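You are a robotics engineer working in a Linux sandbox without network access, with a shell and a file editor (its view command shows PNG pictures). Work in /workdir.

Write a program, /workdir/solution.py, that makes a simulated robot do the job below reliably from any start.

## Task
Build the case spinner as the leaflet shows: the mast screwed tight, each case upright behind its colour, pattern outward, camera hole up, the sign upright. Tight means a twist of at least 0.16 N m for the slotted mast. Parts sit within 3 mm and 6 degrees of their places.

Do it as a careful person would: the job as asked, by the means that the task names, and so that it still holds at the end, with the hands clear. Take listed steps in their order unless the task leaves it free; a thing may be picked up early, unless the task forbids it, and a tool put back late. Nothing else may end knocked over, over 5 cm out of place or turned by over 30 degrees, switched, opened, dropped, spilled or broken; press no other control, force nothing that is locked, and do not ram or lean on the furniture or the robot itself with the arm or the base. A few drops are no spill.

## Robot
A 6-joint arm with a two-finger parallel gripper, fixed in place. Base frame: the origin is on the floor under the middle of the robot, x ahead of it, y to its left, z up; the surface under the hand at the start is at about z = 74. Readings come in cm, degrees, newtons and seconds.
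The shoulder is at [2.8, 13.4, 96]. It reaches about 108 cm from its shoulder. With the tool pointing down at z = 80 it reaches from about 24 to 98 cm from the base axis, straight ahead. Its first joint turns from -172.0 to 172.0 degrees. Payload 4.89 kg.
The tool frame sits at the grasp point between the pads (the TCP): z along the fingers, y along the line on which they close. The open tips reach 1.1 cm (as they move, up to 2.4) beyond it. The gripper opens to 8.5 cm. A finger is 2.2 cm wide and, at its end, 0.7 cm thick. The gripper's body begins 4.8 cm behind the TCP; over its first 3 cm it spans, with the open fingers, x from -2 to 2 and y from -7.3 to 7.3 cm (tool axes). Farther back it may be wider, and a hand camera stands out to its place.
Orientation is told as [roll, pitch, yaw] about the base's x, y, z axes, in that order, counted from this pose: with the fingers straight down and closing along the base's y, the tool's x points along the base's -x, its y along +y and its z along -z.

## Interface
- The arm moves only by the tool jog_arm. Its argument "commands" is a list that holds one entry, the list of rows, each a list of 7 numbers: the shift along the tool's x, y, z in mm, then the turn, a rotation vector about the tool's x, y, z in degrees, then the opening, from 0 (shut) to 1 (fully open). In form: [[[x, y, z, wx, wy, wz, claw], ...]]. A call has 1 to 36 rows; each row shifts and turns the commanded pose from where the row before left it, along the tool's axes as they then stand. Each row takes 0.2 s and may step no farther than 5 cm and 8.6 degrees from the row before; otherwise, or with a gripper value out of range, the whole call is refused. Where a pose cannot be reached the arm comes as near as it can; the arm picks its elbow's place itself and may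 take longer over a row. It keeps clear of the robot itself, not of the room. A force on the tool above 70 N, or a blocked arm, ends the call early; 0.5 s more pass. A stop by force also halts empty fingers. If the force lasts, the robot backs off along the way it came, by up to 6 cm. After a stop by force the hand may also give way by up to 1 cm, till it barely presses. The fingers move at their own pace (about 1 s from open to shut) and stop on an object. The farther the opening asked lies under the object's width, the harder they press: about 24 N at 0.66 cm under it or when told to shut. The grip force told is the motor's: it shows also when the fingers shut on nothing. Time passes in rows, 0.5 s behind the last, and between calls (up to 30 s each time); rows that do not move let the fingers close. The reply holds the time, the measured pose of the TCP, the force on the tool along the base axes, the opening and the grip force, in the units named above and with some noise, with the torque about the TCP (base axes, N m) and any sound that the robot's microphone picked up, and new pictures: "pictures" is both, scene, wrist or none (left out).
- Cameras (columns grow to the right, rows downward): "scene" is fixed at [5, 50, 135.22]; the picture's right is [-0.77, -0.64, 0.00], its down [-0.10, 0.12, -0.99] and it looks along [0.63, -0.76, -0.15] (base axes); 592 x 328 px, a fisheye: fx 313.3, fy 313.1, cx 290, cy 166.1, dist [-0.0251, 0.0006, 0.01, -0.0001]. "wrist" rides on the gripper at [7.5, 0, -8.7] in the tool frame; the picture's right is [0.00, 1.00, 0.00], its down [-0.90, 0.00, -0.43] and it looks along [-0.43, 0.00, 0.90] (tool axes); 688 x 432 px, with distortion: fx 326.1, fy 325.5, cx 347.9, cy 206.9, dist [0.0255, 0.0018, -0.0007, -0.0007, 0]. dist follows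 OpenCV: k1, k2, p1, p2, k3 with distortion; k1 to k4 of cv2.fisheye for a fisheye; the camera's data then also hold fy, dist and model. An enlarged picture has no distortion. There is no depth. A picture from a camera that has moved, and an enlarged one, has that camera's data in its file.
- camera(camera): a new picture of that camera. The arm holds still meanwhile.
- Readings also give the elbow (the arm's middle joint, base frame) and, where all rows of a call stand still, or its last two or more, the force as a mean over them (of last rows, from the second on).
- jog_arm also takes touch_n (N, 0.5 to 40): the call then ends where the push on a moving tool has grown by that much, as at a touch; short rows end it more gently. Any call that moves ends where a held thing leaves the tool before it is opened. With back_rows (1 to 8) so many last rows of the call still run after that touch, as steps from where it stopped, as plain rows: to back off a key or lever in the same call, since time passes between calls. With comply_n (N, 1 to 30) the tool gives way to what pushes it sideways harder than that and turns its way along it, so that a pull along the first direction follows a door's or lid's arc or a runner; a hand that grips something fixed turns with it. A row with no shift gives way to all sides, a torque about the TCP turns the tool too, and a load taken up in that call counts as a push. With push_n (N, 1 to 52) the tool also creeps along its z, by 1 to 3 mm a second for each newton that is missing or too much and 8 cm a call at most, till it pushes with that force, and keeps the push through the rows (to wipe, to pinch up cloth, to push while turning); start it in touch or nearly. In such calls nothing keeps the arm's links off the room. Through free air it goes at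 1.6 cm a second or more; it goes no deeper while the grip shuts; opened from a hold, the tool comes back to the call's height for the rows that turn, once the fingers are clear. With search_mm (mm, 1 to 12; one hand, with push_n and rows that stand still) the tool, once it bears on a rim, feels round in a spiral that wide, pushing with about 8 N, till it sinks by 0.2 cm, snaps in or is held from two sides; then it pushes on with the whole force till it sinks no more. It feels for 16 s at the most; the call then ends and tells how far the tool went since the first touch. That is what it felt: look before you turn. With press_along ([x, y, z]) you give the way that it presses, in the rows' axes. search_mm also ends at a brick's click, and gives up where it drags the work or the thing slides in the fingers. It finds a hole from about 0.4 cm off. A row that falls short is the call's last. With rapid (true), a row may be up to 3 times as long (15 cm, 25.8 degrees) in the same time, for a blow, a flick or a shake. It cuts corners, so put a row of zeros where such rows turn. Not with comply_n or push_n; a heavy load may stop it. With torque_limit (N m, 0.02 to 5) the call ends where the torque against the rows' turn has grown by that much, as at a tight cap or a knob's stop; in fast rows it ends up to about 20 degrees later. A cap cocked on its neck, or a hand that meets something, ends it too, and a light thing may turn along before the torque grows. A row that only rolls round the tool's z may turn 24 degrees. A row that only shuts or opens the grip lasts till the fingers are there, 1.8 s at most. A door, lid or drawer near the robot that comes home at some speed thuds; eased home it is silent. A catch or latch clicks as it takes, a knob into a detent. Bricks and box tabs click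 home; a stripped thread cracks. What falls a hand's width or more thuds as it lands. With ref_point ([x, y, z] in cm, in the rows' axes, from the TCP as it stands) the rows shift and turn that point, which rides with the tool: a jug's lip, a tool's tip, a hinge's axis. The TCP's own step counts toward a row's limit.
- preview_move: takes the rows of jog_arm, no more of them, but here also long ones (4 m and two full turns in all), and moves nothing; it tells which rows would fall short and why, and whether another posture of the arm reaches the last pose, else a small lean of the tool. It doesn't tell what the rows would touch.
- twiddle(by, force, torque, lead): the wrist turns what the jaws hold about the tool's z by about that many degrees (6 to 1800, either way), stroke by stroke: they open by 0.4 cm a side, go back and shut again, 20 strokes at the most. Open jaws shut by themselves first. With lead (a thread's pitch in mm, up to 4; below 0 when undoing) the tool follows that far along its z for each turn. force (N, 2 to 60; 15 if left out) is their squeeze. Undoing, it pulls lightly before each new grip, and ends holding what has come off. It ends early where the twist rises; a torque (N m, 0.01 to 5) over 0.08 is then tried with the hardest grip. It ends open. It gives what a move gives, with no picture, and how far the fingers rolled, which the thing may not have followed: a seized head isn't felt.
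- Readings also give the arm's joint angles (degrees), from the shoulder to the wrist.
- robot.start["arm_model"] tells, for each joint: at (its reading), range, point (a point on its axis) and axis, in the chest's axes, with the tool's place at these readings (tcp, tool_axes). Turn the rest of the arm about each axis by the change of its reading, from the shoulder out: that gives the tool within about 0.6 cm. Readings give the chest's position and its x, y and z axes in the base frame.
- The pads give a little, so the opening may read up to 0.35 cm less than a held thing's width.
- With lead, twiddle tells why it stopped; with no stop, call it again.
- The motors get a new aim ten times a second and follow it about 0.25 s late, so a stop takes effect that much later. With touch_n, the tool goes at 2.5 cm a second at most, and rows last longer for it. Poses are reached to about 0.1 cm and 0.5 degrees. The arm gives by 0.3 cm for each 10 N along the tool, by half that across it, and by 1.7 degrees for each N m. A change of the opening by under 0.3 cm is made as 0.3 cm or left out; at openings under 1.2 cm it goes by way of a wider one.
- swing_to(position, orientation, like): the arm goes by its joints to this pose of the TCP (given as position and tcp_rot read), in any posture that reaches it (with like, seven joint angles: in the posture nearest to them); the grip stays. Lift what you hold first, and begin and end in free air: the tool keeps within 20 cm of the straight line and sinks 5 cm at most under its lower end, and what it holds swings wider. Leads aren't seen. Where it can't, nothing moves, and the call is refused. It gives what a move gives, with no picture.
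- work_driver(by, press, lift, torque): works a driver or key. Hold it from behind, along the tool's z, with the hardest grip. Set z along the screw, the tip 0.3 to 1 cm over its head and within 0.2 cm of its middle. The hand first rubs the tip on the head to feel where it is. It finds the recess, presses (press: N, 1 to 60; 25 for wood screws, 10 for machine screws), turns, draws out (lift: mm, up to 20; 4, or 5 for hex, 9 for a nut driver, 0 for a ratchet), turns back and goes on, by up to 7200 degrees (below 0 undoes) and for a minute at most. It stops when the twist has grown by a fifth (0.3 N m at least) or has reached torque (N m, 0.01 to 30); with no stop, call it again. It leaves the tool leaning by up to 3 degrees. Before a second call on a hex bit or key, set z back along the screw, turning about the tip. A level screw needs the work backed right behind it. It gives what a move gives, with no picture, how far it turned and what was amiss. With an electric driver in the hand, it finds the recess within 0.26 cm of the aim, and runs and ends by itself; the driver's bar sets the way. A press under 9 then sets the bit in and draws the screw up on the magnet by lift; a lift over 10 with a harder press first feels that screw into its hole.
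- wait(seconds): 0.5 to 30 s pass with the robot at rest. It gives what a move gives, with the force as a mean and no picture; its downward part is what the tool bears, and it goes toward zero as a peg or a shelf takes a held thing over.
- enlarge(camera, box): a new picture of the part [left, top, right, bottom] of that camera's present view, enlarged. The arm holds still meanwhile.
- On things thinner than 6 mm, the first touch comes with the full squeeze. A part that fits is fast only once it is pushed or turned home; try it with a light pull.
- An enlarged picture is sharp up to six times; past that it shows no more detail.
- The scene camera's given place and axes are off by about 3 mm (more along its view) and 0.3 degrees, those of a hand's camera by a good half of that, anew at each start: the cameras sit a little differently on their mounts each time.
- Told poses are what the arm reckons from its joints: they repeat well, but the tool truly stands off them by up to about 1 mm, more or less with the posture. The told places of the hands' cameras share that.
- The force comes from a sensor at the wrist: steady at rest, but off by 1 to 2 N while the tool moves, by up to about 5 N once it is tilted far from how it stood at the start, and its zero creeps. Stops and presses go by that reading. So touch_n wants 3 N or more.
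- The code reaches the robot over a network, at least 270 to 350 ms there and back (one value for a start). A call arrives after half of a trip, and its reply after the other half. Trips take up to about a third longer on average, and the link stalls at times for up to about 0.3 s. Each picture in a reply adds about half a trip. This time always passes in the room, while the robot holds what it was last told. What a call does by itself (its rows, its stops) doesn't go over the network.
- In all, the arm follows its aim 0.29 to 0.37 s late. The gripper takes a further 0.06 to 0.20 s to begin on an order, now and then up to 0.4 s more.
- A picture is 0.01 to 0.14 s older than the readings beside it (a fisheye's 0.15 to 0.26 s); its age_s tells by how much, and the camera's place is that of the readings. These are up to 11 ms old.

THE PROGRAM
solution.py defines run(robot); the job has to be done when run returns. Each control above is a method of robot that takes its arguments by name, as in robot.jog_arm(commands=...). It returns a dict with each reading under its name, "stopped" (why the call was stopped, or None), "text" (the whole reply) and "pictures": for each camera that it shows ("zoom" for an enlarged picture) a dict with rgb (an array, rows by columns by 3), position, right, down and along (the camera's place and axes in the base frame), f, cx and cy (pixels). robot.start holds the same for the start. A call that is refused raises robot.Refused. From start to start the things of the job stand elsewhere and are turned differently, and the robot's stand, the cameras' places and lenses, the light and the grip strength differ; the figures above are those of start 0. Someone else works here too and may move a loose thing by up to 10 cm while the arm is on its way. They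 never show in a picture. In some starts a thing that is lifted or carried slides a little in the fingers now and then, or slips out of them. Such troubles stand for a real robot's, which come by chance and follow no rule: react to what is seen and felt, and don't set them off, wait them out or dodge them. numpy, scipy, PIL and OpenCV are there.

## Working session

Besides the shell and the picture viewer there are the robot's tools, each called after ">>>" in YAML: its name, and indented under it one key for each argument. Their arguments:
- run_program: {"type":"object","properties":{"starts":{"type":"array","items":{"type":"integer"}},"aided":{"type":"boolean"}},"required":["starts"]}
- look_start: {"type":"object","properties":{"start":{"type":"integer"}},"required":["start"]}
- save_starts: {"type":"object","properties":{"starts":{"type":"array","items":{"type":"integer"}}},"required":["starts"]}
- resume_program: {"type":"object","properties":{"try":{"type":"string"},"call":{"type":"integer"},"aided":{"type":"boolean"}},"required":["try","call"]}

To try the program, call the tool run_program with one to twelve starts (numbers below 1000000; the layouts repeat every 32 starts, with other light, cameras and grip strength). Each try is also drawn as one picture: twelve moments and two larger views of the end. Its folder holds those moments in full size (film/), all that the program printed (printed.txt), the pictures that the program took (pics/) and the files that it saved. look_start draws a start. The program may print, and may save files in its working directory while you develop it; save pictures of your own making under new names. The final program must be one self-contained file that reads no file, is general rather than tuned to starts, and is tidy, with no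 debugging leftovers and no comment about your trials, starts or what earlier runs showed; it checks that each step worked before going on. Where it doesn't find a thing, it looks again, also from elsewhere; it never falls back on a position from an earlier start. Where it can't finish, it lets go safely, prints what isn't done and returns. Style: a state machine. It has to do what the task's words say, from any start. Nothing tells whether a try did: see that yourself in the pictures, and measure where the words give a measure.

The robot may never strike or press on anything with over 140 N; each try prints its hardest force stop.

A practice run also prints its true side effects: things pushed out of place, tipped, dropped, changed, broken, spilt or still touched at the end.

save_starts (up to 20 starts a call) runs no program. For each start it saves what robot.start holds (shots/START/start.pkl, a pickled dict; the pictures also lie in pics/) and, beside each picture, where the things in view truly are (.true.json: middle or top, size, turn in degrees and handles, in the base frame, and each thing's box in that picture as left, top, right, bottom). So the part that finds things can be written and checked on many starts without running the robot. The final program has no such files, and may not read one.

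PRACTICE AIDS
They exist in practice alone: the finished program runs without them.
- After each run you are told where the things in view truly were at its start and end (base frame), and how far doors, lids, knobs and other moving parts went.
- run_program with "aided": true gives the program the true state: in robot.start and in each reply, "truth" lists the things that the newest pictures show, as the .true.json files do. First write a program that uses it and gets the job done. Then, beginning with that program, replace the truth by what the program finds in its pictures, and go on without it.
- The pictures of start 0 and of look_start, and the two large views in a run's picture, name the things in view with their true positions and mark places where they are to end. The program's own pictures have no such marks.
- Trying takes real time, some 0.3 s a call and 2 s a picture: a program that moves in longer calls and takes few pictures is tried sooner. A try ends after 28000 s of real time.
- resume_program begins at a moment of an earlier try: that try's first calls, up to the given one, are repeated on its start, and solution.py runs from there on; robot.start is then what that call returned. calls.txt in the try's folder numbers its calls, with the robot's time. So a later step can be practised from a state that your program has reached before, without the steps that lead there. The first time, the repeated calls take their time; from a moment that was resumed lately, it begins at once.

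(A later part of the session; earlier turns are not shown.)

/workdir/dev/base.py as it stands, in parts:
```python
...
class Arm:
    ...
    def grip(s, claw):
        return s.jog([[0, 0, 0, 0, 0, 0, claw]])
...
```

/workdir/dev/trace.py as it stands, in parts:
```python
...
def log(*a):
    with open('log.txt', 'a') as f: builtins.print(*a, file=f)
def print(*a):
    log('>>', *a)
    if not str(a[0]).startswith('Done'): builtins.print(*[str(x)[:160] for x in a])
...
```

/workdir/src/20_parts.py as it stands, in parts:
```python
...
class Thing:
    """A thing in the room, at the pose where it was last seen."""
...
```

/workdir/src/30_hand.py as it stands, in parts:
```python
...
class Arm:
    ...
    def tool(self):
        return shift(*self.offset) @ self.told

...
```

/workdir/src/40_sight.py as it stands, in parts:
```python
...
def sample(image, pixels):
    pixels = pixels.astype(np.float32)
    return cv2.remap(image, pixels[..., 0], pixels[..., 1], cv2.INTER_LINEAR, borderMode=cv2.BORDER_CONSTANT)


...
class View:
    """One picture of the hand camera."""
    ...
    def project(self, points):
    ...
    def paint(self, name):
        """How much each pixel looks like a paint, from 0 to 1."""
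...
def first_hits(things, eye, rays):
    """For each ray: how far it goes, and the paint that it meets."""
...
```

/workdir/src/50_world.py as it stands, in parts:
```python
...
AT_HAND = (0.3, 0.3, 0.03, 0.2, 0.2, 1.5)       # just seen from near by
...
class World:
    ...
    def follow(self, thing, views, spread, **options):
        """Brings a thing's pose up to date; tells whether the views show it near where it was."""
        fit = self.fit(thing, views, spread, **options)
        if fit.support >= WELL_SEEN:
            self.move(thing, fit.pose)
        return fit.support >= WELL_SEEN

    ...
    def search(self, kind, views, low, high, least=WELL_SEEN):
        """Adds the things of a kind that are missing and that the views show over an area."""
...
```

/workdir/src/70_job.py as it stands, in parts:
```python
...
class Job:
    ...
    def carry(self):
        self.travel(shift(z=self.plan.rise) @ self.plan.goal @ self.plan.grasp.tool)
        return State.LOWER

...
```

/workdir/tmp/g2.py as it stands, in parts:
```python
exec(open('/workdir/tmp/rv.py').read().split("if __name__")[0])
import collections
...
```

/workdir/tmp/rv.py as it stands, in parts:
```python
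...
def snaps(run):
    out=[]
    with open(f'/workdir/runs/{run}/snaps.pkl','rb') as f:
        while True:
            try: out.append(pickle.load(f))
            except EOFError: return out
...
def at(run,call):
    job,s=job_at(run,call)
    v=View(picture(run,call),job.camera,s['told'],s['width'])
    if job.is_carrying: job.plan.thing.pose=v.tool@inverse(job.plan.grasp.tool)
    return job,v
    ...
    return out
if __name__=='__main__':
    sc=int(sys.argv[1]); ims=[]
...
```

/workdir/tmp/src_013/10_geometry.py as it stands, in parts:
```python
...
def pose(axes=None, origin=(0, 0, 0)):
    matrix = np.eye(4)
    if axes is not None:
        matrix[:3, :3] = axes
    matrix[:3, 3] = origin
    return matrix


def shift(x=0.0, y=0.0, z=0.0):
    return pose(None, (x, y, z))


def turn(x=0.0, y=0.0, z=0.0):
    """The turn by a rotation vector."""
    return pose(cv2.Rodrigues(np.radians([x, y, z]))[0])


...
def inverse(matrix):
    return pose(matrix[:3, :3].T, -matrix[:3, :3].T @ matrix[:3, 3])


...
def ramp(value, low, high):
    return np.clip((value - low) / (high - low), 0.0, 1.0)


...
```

View /workdir/tmp/a.png

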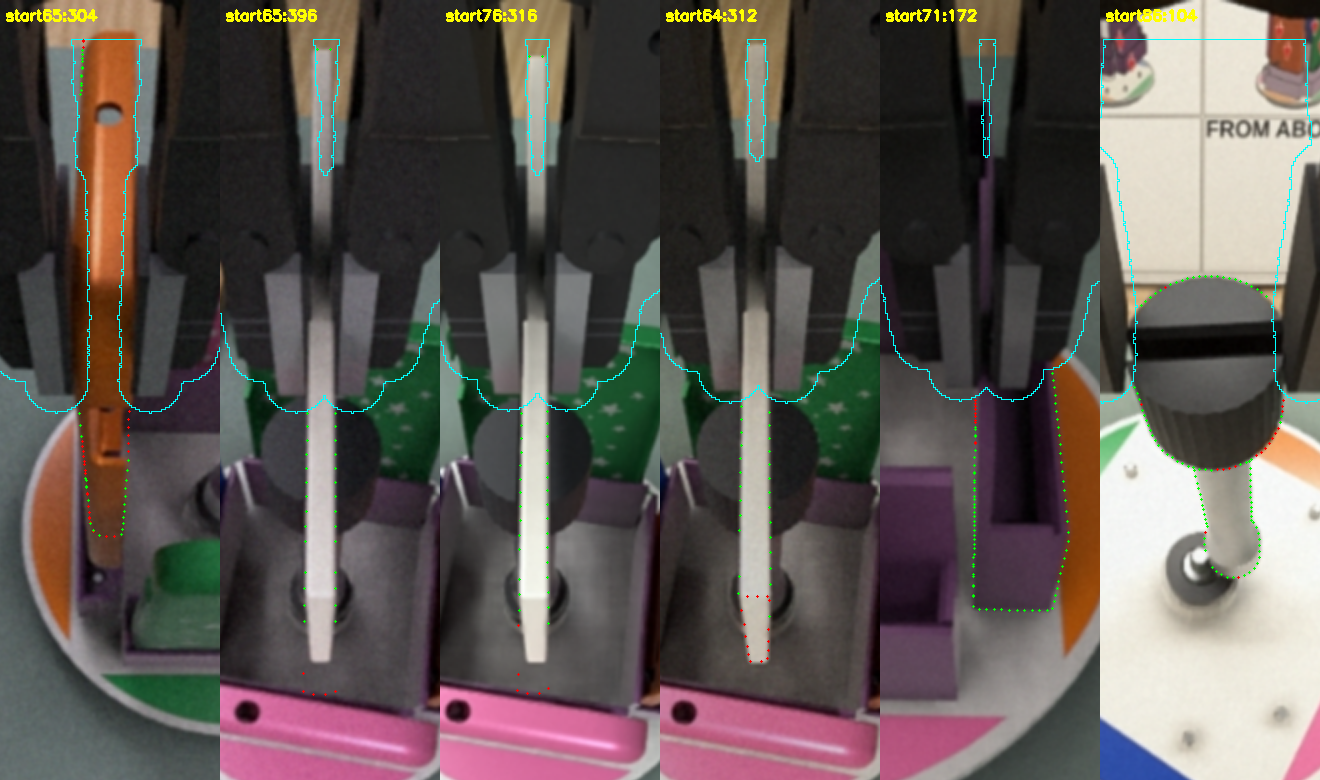

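```bash
cd /workdir && cat > tmp/marks.py <<'E'
class Marks:
    """The edges along the middle of a part as the camera sees it between the fingers; they tell if it has slid since."""

    def __init__(self, thing, grip, view):
        angles = np.radians(np.arange(-15, 75, 0.12))
        eye, rays = (grip @ view.camera.mount)[:3, 3], np.c_[-np.sin(angles), 0 * angles, np.cos(angles)] @ grip[:3, :3].T
        depths = first_hits([Thing(thing.kind, np.eye(4))], eye, rays)[0]
        is_hit = np.isfinite(depths)
        self.points = eye + depths[is_hit, None] * rays[is_hit]
        pixels = view.project(carry(thing.pose, self.points))
        self.weights = sample(view.cross_edges(), pixels[None])[0]
        self.weights[[0, 1, 2, -3, -2, -1]] = 1.0
        self.weights -= self.weights.mean()

    def scores(self, poses, view):
        points = self.points @ poses[:, :3, :3].transpose(0, 2, 1) + poses[:, None, :3, 3]
        return sample(view.cross_edges(), view.project(points)) @ self.weights

def cross_edges(self):
    if 'edges' not in self.maps:
        self.paint('mat')
        band = cv2.blur(self.rgb, (5, 1))
        slope = np.linalg.norm(np.gradient(band, axis=0), axis=-1)
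        edges = ramp(2 * slope / (band.mean(-1) + 25), 0.04, 0.2).astype(np.float32)
        edges[int(0.955 * len(edges)):] = 0
        self.maps['edges'] = edges
    return self.maps['edges']
View.cross_edges = cross_edges
GRID = np.array(list(itertools.product(np.arange(-0.6, 0.61, 0.1), np.arange(-0.3, 2.71, 0.1), np.arange(-16, 16.1, 1.0))))
MOVES = np.array([shift(x, 0, z) @ turn(y=p) for x, z, p in GRID])
E
cat > tmp/g3.py <<'E'
exec(open('/workdir/tmp/rv.py').read().split("if __name__")[0]); exec(open('/workdir/tmp/marks.py').read())
import re
def carries(run):
    S=snaps(run); log=open(f'/workdir/runs/{run}/log.txt').read(); state=None; ref=None
    for i,s in enumerate(S):
        if s['tag']!='look': state=s['tag']; continue
        if state=='take': ref=s['call']; after=S[i+1]
        elif s['carrying'] and ref:
            m=re.search(r'grip\[%d\].*true (\[.*?\]) tilt (\S+)'%s['call'],log)
            yield ref,after,s['call'],(m.groups() if m else None); ref=None
if __name__=='__main__':
  for run in sys.argv[1:]:
    for ref,after,call,true in carries(run):
        j0,v0=at(run,ref); job,v=at(run,call); th=job.plan.thing; g=job.plan.grasp.tool
        t0=j0.plan.thing; j0.world.follow(t0,[v0],AT_HAND,reaches=(.5,.25,.12))
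        M=Marks(t0,g,v0); t=time.process_time()
        sc=M.scores(v.tool@MOVES@inverse(g),v); t=time.process_time()-t
        near=(np.abs(GRID[:,0])<.15)&(np.abs(GRID[:,1])<.15)&(np.abs(GRID[:,2])<1.5)
        b=sc.argmax(); far=(np.abs(GRID[:,1]-GRID[b,1])>.45)|(np.abs(GRID[:,2]-GRID[b,2])>3.5)
        print(run[-2:],call,th.kind.name[:6],'near %.1f best %.1f'%(sc[near].max(),sc[b]),GRID[b].round(1),'2nd %.1f'%sc[far].max(),'self %.1f'%M.scores(t0.pose[None],v0)[0],true and (re.sub(' +',' ',true[0]),true[1]))
E
OMP_NUM_THREADS=1 python tmp/g3.py 014_start65 014_start76 014_start71 | sed "s/'//g"
```

```text
65 36 ring near 17.9 best 17.9 [-0.  0.  0.] 2nd 16.3 self 25.9 ([ 0.02 -0.04 0.04], 0)
65 59 disc near 29.3 best 29.3 [-0.  0.  0.] 2nd 19.8 self 34.9 ([ 0.04 -0.08 -0.05], 0)
65 81 collar near 5.7 best 9.2 [  0.1  -0.3 -12. ] 2nd 9.2 self 15.6 ([ 0. -0.01 -0. ], 1)
65 103 mast near 22.7 best 22.7 [-0.  0.  0.] 2nd 16.9 self 24.0 ([-0.02 -0.09 -0.02], 0)
65 127 holder near 19.1 best 19.1 [-0.  0.  0.] 2nd 16.8 self 22.3 ([ 0.03 -0.07 -0.04], 0)
65 149 holder near 14.6 best 14.6 [-0.  0.  0.] 2nd 12.1 self 21.1 ([-0.05 0.01 0.01], 0)
65 172 holder near 6.2 best 7.0 [ 0.1 -0.2  0. ] 2nd 5.7 self 11.0 ([ 0.05 0.04 -0.18], 0)
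65 195 holder near 7.1 best 9.1 [-0.6  0.6  6. ] 2nd 7.8 self 7.1 ([ 0.05 0.07 -0.03], 90)
65 213 holder near 9.0 best 10.6 [ 0.2 -0.3  5. ] 2nd 9.0 self 13.9 ([ 0.1 0.05 -0.11], 0)
65 233 holder near 10.3 best 10.3 [ 0.1 -0.1  0. ] 2nd 7.9 self 14.0 ([ 0.05 -0.04 -0.02], 0)
65 255 green  near 16.2 best 27.6 [-0.6  0.3  6. ] 2nd 22.6 self 32.8 ([ 0.15 0.16 -0.09], 91)
65 279 pink c near 32.0 best 32.0 [-0.1  0.1  1. ] 2nd 25.7 self 33.9 ([ 0.02 -0.19 0.05], 91)
65 304 orange near 29.9 best 29.9 [-0.1  0.1  1. ] 2nd 22.7 self 36.4 ([ 0.11 -0.17 0.04], 91)
65 349 orange near 25.3 best 26.6 [-0.1 -0.1  3. ] 2nd 21.1 self 31.1 ([ 0.08 -0.12 -0.12], 91)
65 373 blue c near 25.1 best 25.1 [-0.  0.  1.] 2nd 22.7 self 30.7 ([ 0.02 -0.18 0.03], 91)
65 396 sign near 5.4 best 6.6 [0.6 1.7 1. ] 2nd 6.4 self 5.8 ([-0.05 -0.03 -0.1 ], 0)
76 36 ring near 15.8 best 16.6 [ 0.1 -0.2  1. ] 2nd 14.9 self 27.0 ([-0.12 -0.04 -0.02], 0)
76 59 disc near 26.2 best 26.2 [-0.  0.  0.] 2nd 18.4 self 33.8 ([-0.11 -0.04 -0.06], 0)
76 81 collar near 8.2 best 9.0 [ 0.1 -0.3  3. ] 2nd 8.4 self 18.9 ([-0.11 -0.07 -0.07], 0)
76 103 mast near 23.2 best 23.2 [-0.  0.  0.] 2nd 16.9 self 22.0 ([-0.14 -0.09 -0.03], 0)
76 127 holder near 25.4 best 25.4 [ 0.1 -0.1  0. ] 2nd 22.7 self 28.3 ([-0.12 -0.06 0.09], 0)
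76 150 holder near 15.4 best 16.9 [-0.  -0.1  2. ] 2nd 16.4 self 20.3 ([-0.18 -0.05 0.24], 3)
76 174 holder near 7.7 best 7.7 [-0.  0.  0.] 2nd 7.5 self 7.3 ([ 0.06 -0.18 -0.1 ], 0)
76 196 holder near 7.6 best 7.6 [-0.  0.  0.] 2nd 5.5 self 9.2 ([-0.04 0.16 0.04], 0)
76 218 green  near 16.5 best 25.8 [-0.6  0.2  7. ] 2nd 21.9 self 31.1 ([-0.17 0.12 -0.1 ], 91)
76 242 pink c near 23.7 best 24.7 [0.1 0.  2. ] 2nd 20.9 self 32.4 ([ 0.01 -0.33 0.23], 91)
76 268 blue c near 25.5 best 29.6 [-0.6  0.1  5. ] 2nd 25.5 self 39.2 ([ 0.13 0.05 -0.14], 90)
76 291 orange near 31.9 best 31.9 [-0.1  0.   1. ] 2nd 25.4 self 34.1 ([ 0.09 -0.33 0.02], 91)
76 316 sign near 5.6 best 6.1 [0.6 2.7 9. ] 2nd 5.6 self 8.0 ([ 0. 0.16 -0.04], 0)
71 36 ring near 18.1 best 18.1 [-0.  0.  0.] 2nd 16.5 self 25.8 ([-0.15 -0.05 0. ], 0)
71 59 disc near 31.1 best 31.1 [-0.  0.  0.] 2nd 21.8 self 39.2 ([-0.08 -0.03 -0.05], 0)
71 81 collar near 10.1 best 12.3 [ 0.1  0.8 -2. ] 2nd 11.8 self 16.6 ([-0.13 -0.02 -0.04], 0)
71 103 mast near 23.5 best 23.5 [-0.  0.  0.] 2nd 17.0 self 22.2 ([-0.16 0.05 -0.03], 0)
71 128 holder near 18.6 best 18.6 [ 0.1 -0.1  0. ] 2nd 16.4 self 23.6 ([-0.09 -0.06 -0.05], 0)
71 150 holder near 21.2 best 21.2 [ 0.1 -0.1  0. ] 2nd 19.8 self 26.6 ([-0.1 -0.07 0.03], 0)
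71 172 holder near 4.2 best 8.9 [0.2 0.6 9. ] 2nd 6.9 self 6.8 ([0.56 0.24 1.75], 1)
71 197 holder near 4.6 best 5.4 [-0.  -0.2  3. ] 2nd 4.6 self 3.9 ([ 0.13 -0.08 0.04], 2)
71 219 green  near 18.9 best 26.0 [-0.6  0.2  8. ] 2nd 22.5 self 35.8 ([-0.07 0.15 -0.06], 91)
71 243 pink c near 29.7 best 29.7 [-0.1  0.1  0. ] 2nd 22.8 self 33.3 ([-0.18 -0.19 -0.06], 90)
71 269 blue c near 23.1 best 24.5 [-0.6  0.   6. ] 2nd 23.7 self 37.5 ([ 0.2 -0.01 0.01], 91)
71 294 orange near 31.4 best 31.4 [-0.1  0.   1. ] 2nd 26.0 self 32.3 ([ 0.07 -0.16 0.02], 90)
71 317 sign near 5.4 best 7.5 [0.6 2.1 3. ] 2nd 7.2 self 7.5 ([-0.1 0.07 -0.05], 0)
71 356 blue c near 20.7 best 24.7 [-0.  -0.3  3. ] 2nd 21.9 self 38.0 ([ 0.04 0.43 -0.47], 92)
```

```bash
cd /workdir && wc -l src/*.py dev/*.py && cat src/10_geometry.py src/20_parts.py
```

```text
   141 src/10_geometry.py
   150 src/20_parts.py
   190 src/30_hand.py
   378 src/40_sight.py
   174 src/50_world.py
   255 src/60_plan.py
   423 src/70_job.py
    83 dev/base.py
    44 dev/collect.py
    20 dev/e1.py
    21 dev/snap.py
    97 dev/trace.py
    18 dev/truth.py
  1994 total
"""Builds the phone case spinner that the leaflet shows.

The hand camera finds every part by fitting a model of its outline. A planner
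picks a grasp that is in reach and clear of the other things both where the
part is taken and where it goes. A state machine takes the leaflet's steps in
their order and checks each one by eye before it goes on.

Lengths are in cm, angles in degrees, poses are 4 x 4 matrices in the base frame.
"""
import copy
import enum
import functools
import itertools
import math

import cv2
import numpy as np
from scipy.linalg import block_diag
from scipy.spatial import ConvexHull
from scipy.spatial.transform import Rotation

UP = np.array([0.0, 0.0, 1.0])


class Trouble(Exception):
    """A step did not go as planned."""


# --------------------------------------------------------------------------
# Geometry
# --------------------------------------------------------------------------

def pose(axes=None, origin=(0, 0, 0)):
    matrix = np.eye(4)
    if axes is not None:
        matrix[:3, :3] = axes
    matrix[:3, 3] = origin
    return matrix


def shift(x=0.0, y=0.0, z=0.0):
    return pose(None, (x, y, z))


def turn(x=0.0, y=0.0, z=0.0):
    """The turn by a rotation vector."""
    return pose(cv2.Rodrigues(np.radians([x, y, z]))[0])


def screw(six):
    """The pose of a shift followed by a rotation vector."""
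    return shift(*six[:3]) @ turn(*six[3:])


def inverse(matrix):
    return pose(matrix[:3, :3].T, -matrix[:3, :3].T @ matrix[:3, 3])


def carry(matrix, points):
    return np.asarray(points, float) @ matrix[:3, :3].T + matrix[:3, 3]


def rotation_vector(axes):
    return Rotation.from_matrix(axes).as_rotvec(degrees=True)


def unit(vector):
    return vector / np.maximum(np.linalg.norm(vector, axis=-1, keepdims=True), 1e-9)


def angle_between(a, b):
    return math.degrees(math.acos(np.clip(unit(a) @ unit(b), -1, 1)))


def heading(vector):
    return math.degrees(math.atan2(vector[1], vector[0]))


def wrap(angle):
    return (angle + 180.0) % 360.0 - 180.0


def gap(a, b):
    """The distance and the angle between two poses."""
    return (np.linalg.norm(a[:3, 3] - b[:3, 3]),
            np.linalg.norm(rotation_vector(a[:3, :3].T @ b[:3, :3])))


def ramp(value, low, high):
    return np.clip((value - low) / (high - low), 0.0, 1.0)


class Solid:
    """A convex piece of a thing; for clearances it counts as a box or an upright cylinder."""

    def __init__(self, points, paint=None, is_round=False, is_hard=True):
        points = np.asarray(points, float)
        hull = ConvexHull(points)
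        self.points = points[hull.vertices]
        self.planes = np.unique(hull.equations.round(5), axis=0)
        self.centre = (points.max(0) + points.min(0)) / 2
        self.half = (points.max(0) - points.min(0)) / 2
        self.radius = np.linalg.norm(self.half)
        self.paint, self.is_round, self.is_hard = paint, is_round, is_hard

    def distance(self, points):
        beyond = np.abs(points - self.centre)
        if self.is_round:
            beyond = np.stack([np.hypot(beyond[..., 0], beyond[..., 1]), beyond[..., 2]], -1) - self.half[1:]
        else:
            beyond = beyond - self.half
        return np.linalg.norm(np.maximum(beyond, 0), axis=-1) + np.minimum(beyond.max(-1), 0)

    def entry(self, eye, rays):
        """How far along each ray it enters the solid; infinite where it misses."""
        slope = rays @ self.planes[:, :3].T
        slope[np.abs(slope) < 1e-9] = 1e-9
        along = -(self.planes[:, :3] @ eye + self.planes[:, 3]) / slope
        first = np.where(slope < 0, along, -np.inf).max(1)
        last = np.where(slope > 0, along, np.inf).min(1)
        return np.where((first < last) & (last > 0), first, np.inf)

    def lattice(self, pitch):
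        """Points that fill the solid."""
        lines = [np.linspace(-half, half, max(2, math.ceil(2 * half / pitch) + 1)) for half in self.half]
        points = np.array(list(itertools.product(*lines)))
        if self.is_round:
            flat = np.hypot(points[:, 0], points[:, 1])
            points[:, :2] *= np.minimum(1, self.half[0] / np.maximum(flat, 1e-6))[:, None]
        return points + self.centre


def box(x, y, z, paint=None, **options):
    return Solid(list(itertools.product(x, y, z)), paint, **options)


def lathe(profile, paint=None, sides=36, **options):
    """A round solid from (radius, height) pairs."""
    angles = np.linspace(0, 2 * math.pi, sides, endpoint=False)
    points = [(r * math.cos(a), r * math.sin(a), z) for r, z in profile for a in angles]
    return Solid(points, paint, is_round=True, **options)


# --------------------------------------------------------------------------
# The parts. Each has its origin under its middle and z up as it is built in.
# --------------------------------------------------------------------------

TABLE_TOP = 74.0
MAT_THICKNESS = 0.8
COLOURS = ('blue', 'pink', 'orange', 'green')   # round the disc, counter-clockwise from its x axis
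FOOT_TOP, SHOULDER, STUD_TOP = 1.2, 5.7, 7.1
RING_HEIGHT, DISC_PLATE, DISC_HEIGHT = 0.9, 0.4, 2.6
PEG_CIRCLE, PEG_HEIGHT = 5.8, 0.95
HOLDER_FLOOR, HOLDER_FRONT, HOLDER_HEIGHT = 0.9, 3.3, 6.0
CASE_HALF, CASE_HEIGHT = 4.25, 14.9
MAST_HEIGHT, MAST_HEAD, SLOT_DEPTH = 15.8, 2.8, 1.7
THREAD_PITCH, THREAD_LENGTH = 1.25, 0.5
SIGN_HEIGHT = 6.0
CAMERA_HOLE = np.mgrid[0.9:1.6:4j, -0.5:-0.5:1j, 12.5:12.9:3j].reshape(3, -1).T   # the half that lies off a case's middle


class Kind:
    """The shape of a sort of part, the turn about z that leaves it as it was, and the ways it can rest."""

    def __init__(self, name, solids, period=360, rests=None, rack=None, lying_looks=None):
        self.name, self.solids, self.period, self.rack = name, solids, period, rack
        self.lying_looks = lying_looks or solids
        self.corners = np.vstack([solid.points for solid in solids])
        self.centre = (self.corners.max(0) + self.corners.min(0)) / 2
        self.half = self.corners.max(0) - self.centre
        self.radius = np.linalg.norm(self.corners - self.centre, axis=1).max()
        self.body = np.unique(np.vstack([s.lattice(max(0.6, s.radius / 8)) for s in solids if s.is_hard]), axis=0)
        self.rests = {name: self.grounded(attitude) for name, attitude in (rests or {'upright': np.eye(4)}).items()}

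    def looks(self, where):
        """The solids that the camera sees at a pose."""
        return self.solids if abs(where[2, 2]) > 0.7 else self.lying_looks

    def grounded(self, attitude):
        """The pose with this attitude that has the middle over the origin and the lowest point at z = 0."""
        middle = carry(attitude, self.centre)
        return shift(-middle[0], -middle[1], -carry(attitude, self.corners)[:, 2].min()) @ attitude


def disc_solids():
    solids = [lathe([(9.49, 0), (9.49, DISC_PLATE - 0.03)], sides=24),
              lathe([(9.51, DISC_PLATE - 0.03), (9.51, DISC_PLATE - 0.01)], 'white', sides=72, is_hard=False),
              lathe([(1.7, DISC_PLATE), (1.7, DISC_HEIGHT)], sides=16)]
    arc = np.linspace(-1, 1, 17) * math.acos(7.1 / 9.12)
    field = [(9.12 * math.cos(a), 9.12 * math.sin(a), z) for a in arc for z in (DISC_PLATE - 0.01, DISC_PLATE)]
    peg = box((-0.3, 0.3), (-0.3, 0.3), (DISC_PLATE, DISC_PLATE + PEG_HEIGHT)).points
    for side, colour in enumerate(COLOURS):
        solids.append(Solid(carry(turn(z=90 * side), field), colour, is_hard=False))
        solids += [Solid(carry(turn(z=90 * side) @ shift(PEG_CIRCLE, y), peg)) for y in (-3, 3)]
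    return solids


def holder_solids():
    """The tall wall is on the +y side."""
    wall = [(x, y, z) for x in (-4.65, 4.65)
            for y, z in ((0.945, 0), (0.945, HOLDER_HEIGHT), (0.8, HOLDER_HEIGHT), (0.645, HOLDER_HEIGHT - 0.3), (0.645, 0))]
    return [box((-4.65, 4.65), (-0.945, 0.945), (0, HOLDER_FRONT), 'purple'), Solid(wall, 'purple')]


def case_solids(colour):
    """The pattern faces -y and the hollow side +y; the side walls are cut away below the top corners."""
    arc = np.radians([0, 22.5, 45, 67.5, 90])

    def slab(layers, top_end, bottom_end):
        points = []
        for side, (y, inset) in itertools.product((-1, 1), layers):
            x = side * (CASE_HALF - 1.1 + (1.1 - inset) * np.cos(arc))
            rise = (1.1 - inset) * np.sin(arc)
            top = zip(x, CASE_HEIGHT - 1.1 + rise) if top_end is None else [(x[0], top_end[side > 0])]
            bottom = zip(x, 1.1 - rise) if bottom_end is None else [(x[0], bottom_end[side > 0])]
            points += [(a, y, z) for a, z in (*top, *bottom)]
        return Solid(points, colour)

    back = [(-0.58, 0.45), (-0.5, 0.2), (-0.35, 0.06), (-0.15, 0.0)]
    full = back + [(0.4, 0.0), (0.58, 0.08)]
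    return [slab(back, None, None), slab(full, None, (12.4, 11.9)), slab(full, (10.4, 8.9), None)]


def mast_solids():
    """The slot runs along x."""
    neck = MAST_HEIGHT - MAST_HEAD
    return [lathe([(1.6, neck), (1.6, MAST_HEIGHT)], 'black'), lathe([(0.8, 2.4), (0.8, neck)], 'metal', sides=24),
            lathe([(1.1, 0), (1.1, 1.8), (0.8, 2.4)], 'metal', sides=24)]


def mast_gleam():
    """Of a lying mast's polished shaft only the strip that mirrors the lamps stands out."""
    return [mast_solids()[0], lathe([(0.52, 1.8), (0.52, MAST_HEIGHT - MAST_HEAD)], 'white', sides=16),
            lathe([(0.75, 0), (0.75, 1.8)], 'white', sides=16)]


MAT = Kind('mat', [box((-15.5, 15.5), (-40, 40), (MAT_THICKNESS - 0.05, MAT_THICKNESS), 'mat'),
                   box((-12, 12), (-36, 36), (0, 0.1))], 180)
FOOT = Kind('foot', [lathe([(7.6, 0), (7.6, FOOT_TOP - 0.25), (7.52, FOOT_TOP - 0.08), (7.35, FOOT_TOP)], 'black', sides=72),
                     lathe([(0.8, FOOT_TOP), (0.8, SHOULDER - 0.15), (0.65, SHOULDER)], sides=16),
                     lathe([(0.4, SHOULDER), (0.4, STUD_TOP)], sides=12)], 0)
RING = Kind('ring', [lathe([(2.4, 0), (2.4, RING_HEIGHT)], 'yellow')], 0)
COLLAR = Kind('collar', [lathe([(1.5, 0), (1.5, RING_HEIGHT)], 'black')], 0)
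DISC = Kind('disc', disc_solids())
MAST = Kind('mast', mast_solids(), 0, {'upright': np.eye(4), 'lying': turn(y=87.8)}, lying_looks=mast_gleam())
HOLDER = Kind('holder', holder_solids(), 360, {'upright': np.eye(4), 'on its back': turn(x=-90), 'on its front': turn(x=90),
                                               'on its left end': turn(y=-90), 'on its right end': turn(y=90)})
MAST_PEG = Kind('peg', [lathe([(0.33, 0), (0.33, 1.0)], 'wood', sides=16)], 0)
CASE_RACK = Kind('rack', [box((-4.1, 4.1), y, (0, 2.4)) for y in ((-1.5, -0.7), (0.7, 1.5))])
SIGN_RACK = Kind('rack', [box((-4.1, 4.1), y, (0, 1.4)) for y in ((-1.0, -0.3), (0.3, 1.0))])
CASES = {colour: Kind(colour + ' case', case_solids(colour), 360,
                      {'upright': np.eye(4), 'pattern up': turn(x=-90), 'pattern down': turn(x=90)}, CASE_RACK)
         for colour in COLOURS}
SIGN = Kind('sign', [box((-5.5, 5.5), (-0.2, 0.2), (SIGN_HEIGHT - 0.02, SIGN_HEIGHT), 'white', is_hard=False),
                     box((-5.49, 5.49), (-0.19, 0.19), (0, SIGN_HEIGHT - 0.02), 'paper')], 180,
            {'upright': np.eye(4), 'lying': turn(x=90)}, SIGN_RACK)
NEEDED = {FOOT: 1, DISC: 1, **{case: 1 for case in CASES.values()}, SIGN: 1, MAST: 1, HOLDER: 4, RING: 1, COLLAR: 1}


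class Thing:
    """A thing in the room, at the pose where it was last seen."""

    def __init__(self, kind, where):
        self.kind, self.pose = kind, where
        self.base = None        # what it is built in on
        self.is_lost = False    # it is no longer where it was last seen

    @property
    def middle(self):
        return carry(self.pose, self.kind.centre)

    def distance(self, points):
        local = carry(inverse(self.pose), points)
        return np.min([solid.distance(local) for solid in self.kind.solids if solid.is_hard], axis=0)

    @property
    def rest(self):
        """The name of the way of resting that is nearest to its attitude."""
        if self.kind is MAST:
            return 'upright' if self.pose[2, 2] > 0.7 else 'lying'
        return max(self.kind.rests, key=lambda name: self.kind.rests[name][2, :3] @ self.pose[2, :3])

    def levelled(self):
        """The same thing, tilted about its middle to lie exactly as its way of resting has it."""
        if self.kind is MAST and self.rest == 'lying':
            axis = self.pose[:3, 2]
            now, meant = axis, carry(turn(z=heading(axis)), MAST.rests['lying'][:3, 2])
        else:
            now, meant = self.pose[:3, :3] @ self.kind.rests[self.rest][2, :3], UP
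        tilt = turn(*unit(np.cross(now, meant)) * angle_between(now, meant))
        return Thing(self.kind, shift(*self.middle) @ tilt @ shift(*-self.middle) @ self.pose)
```

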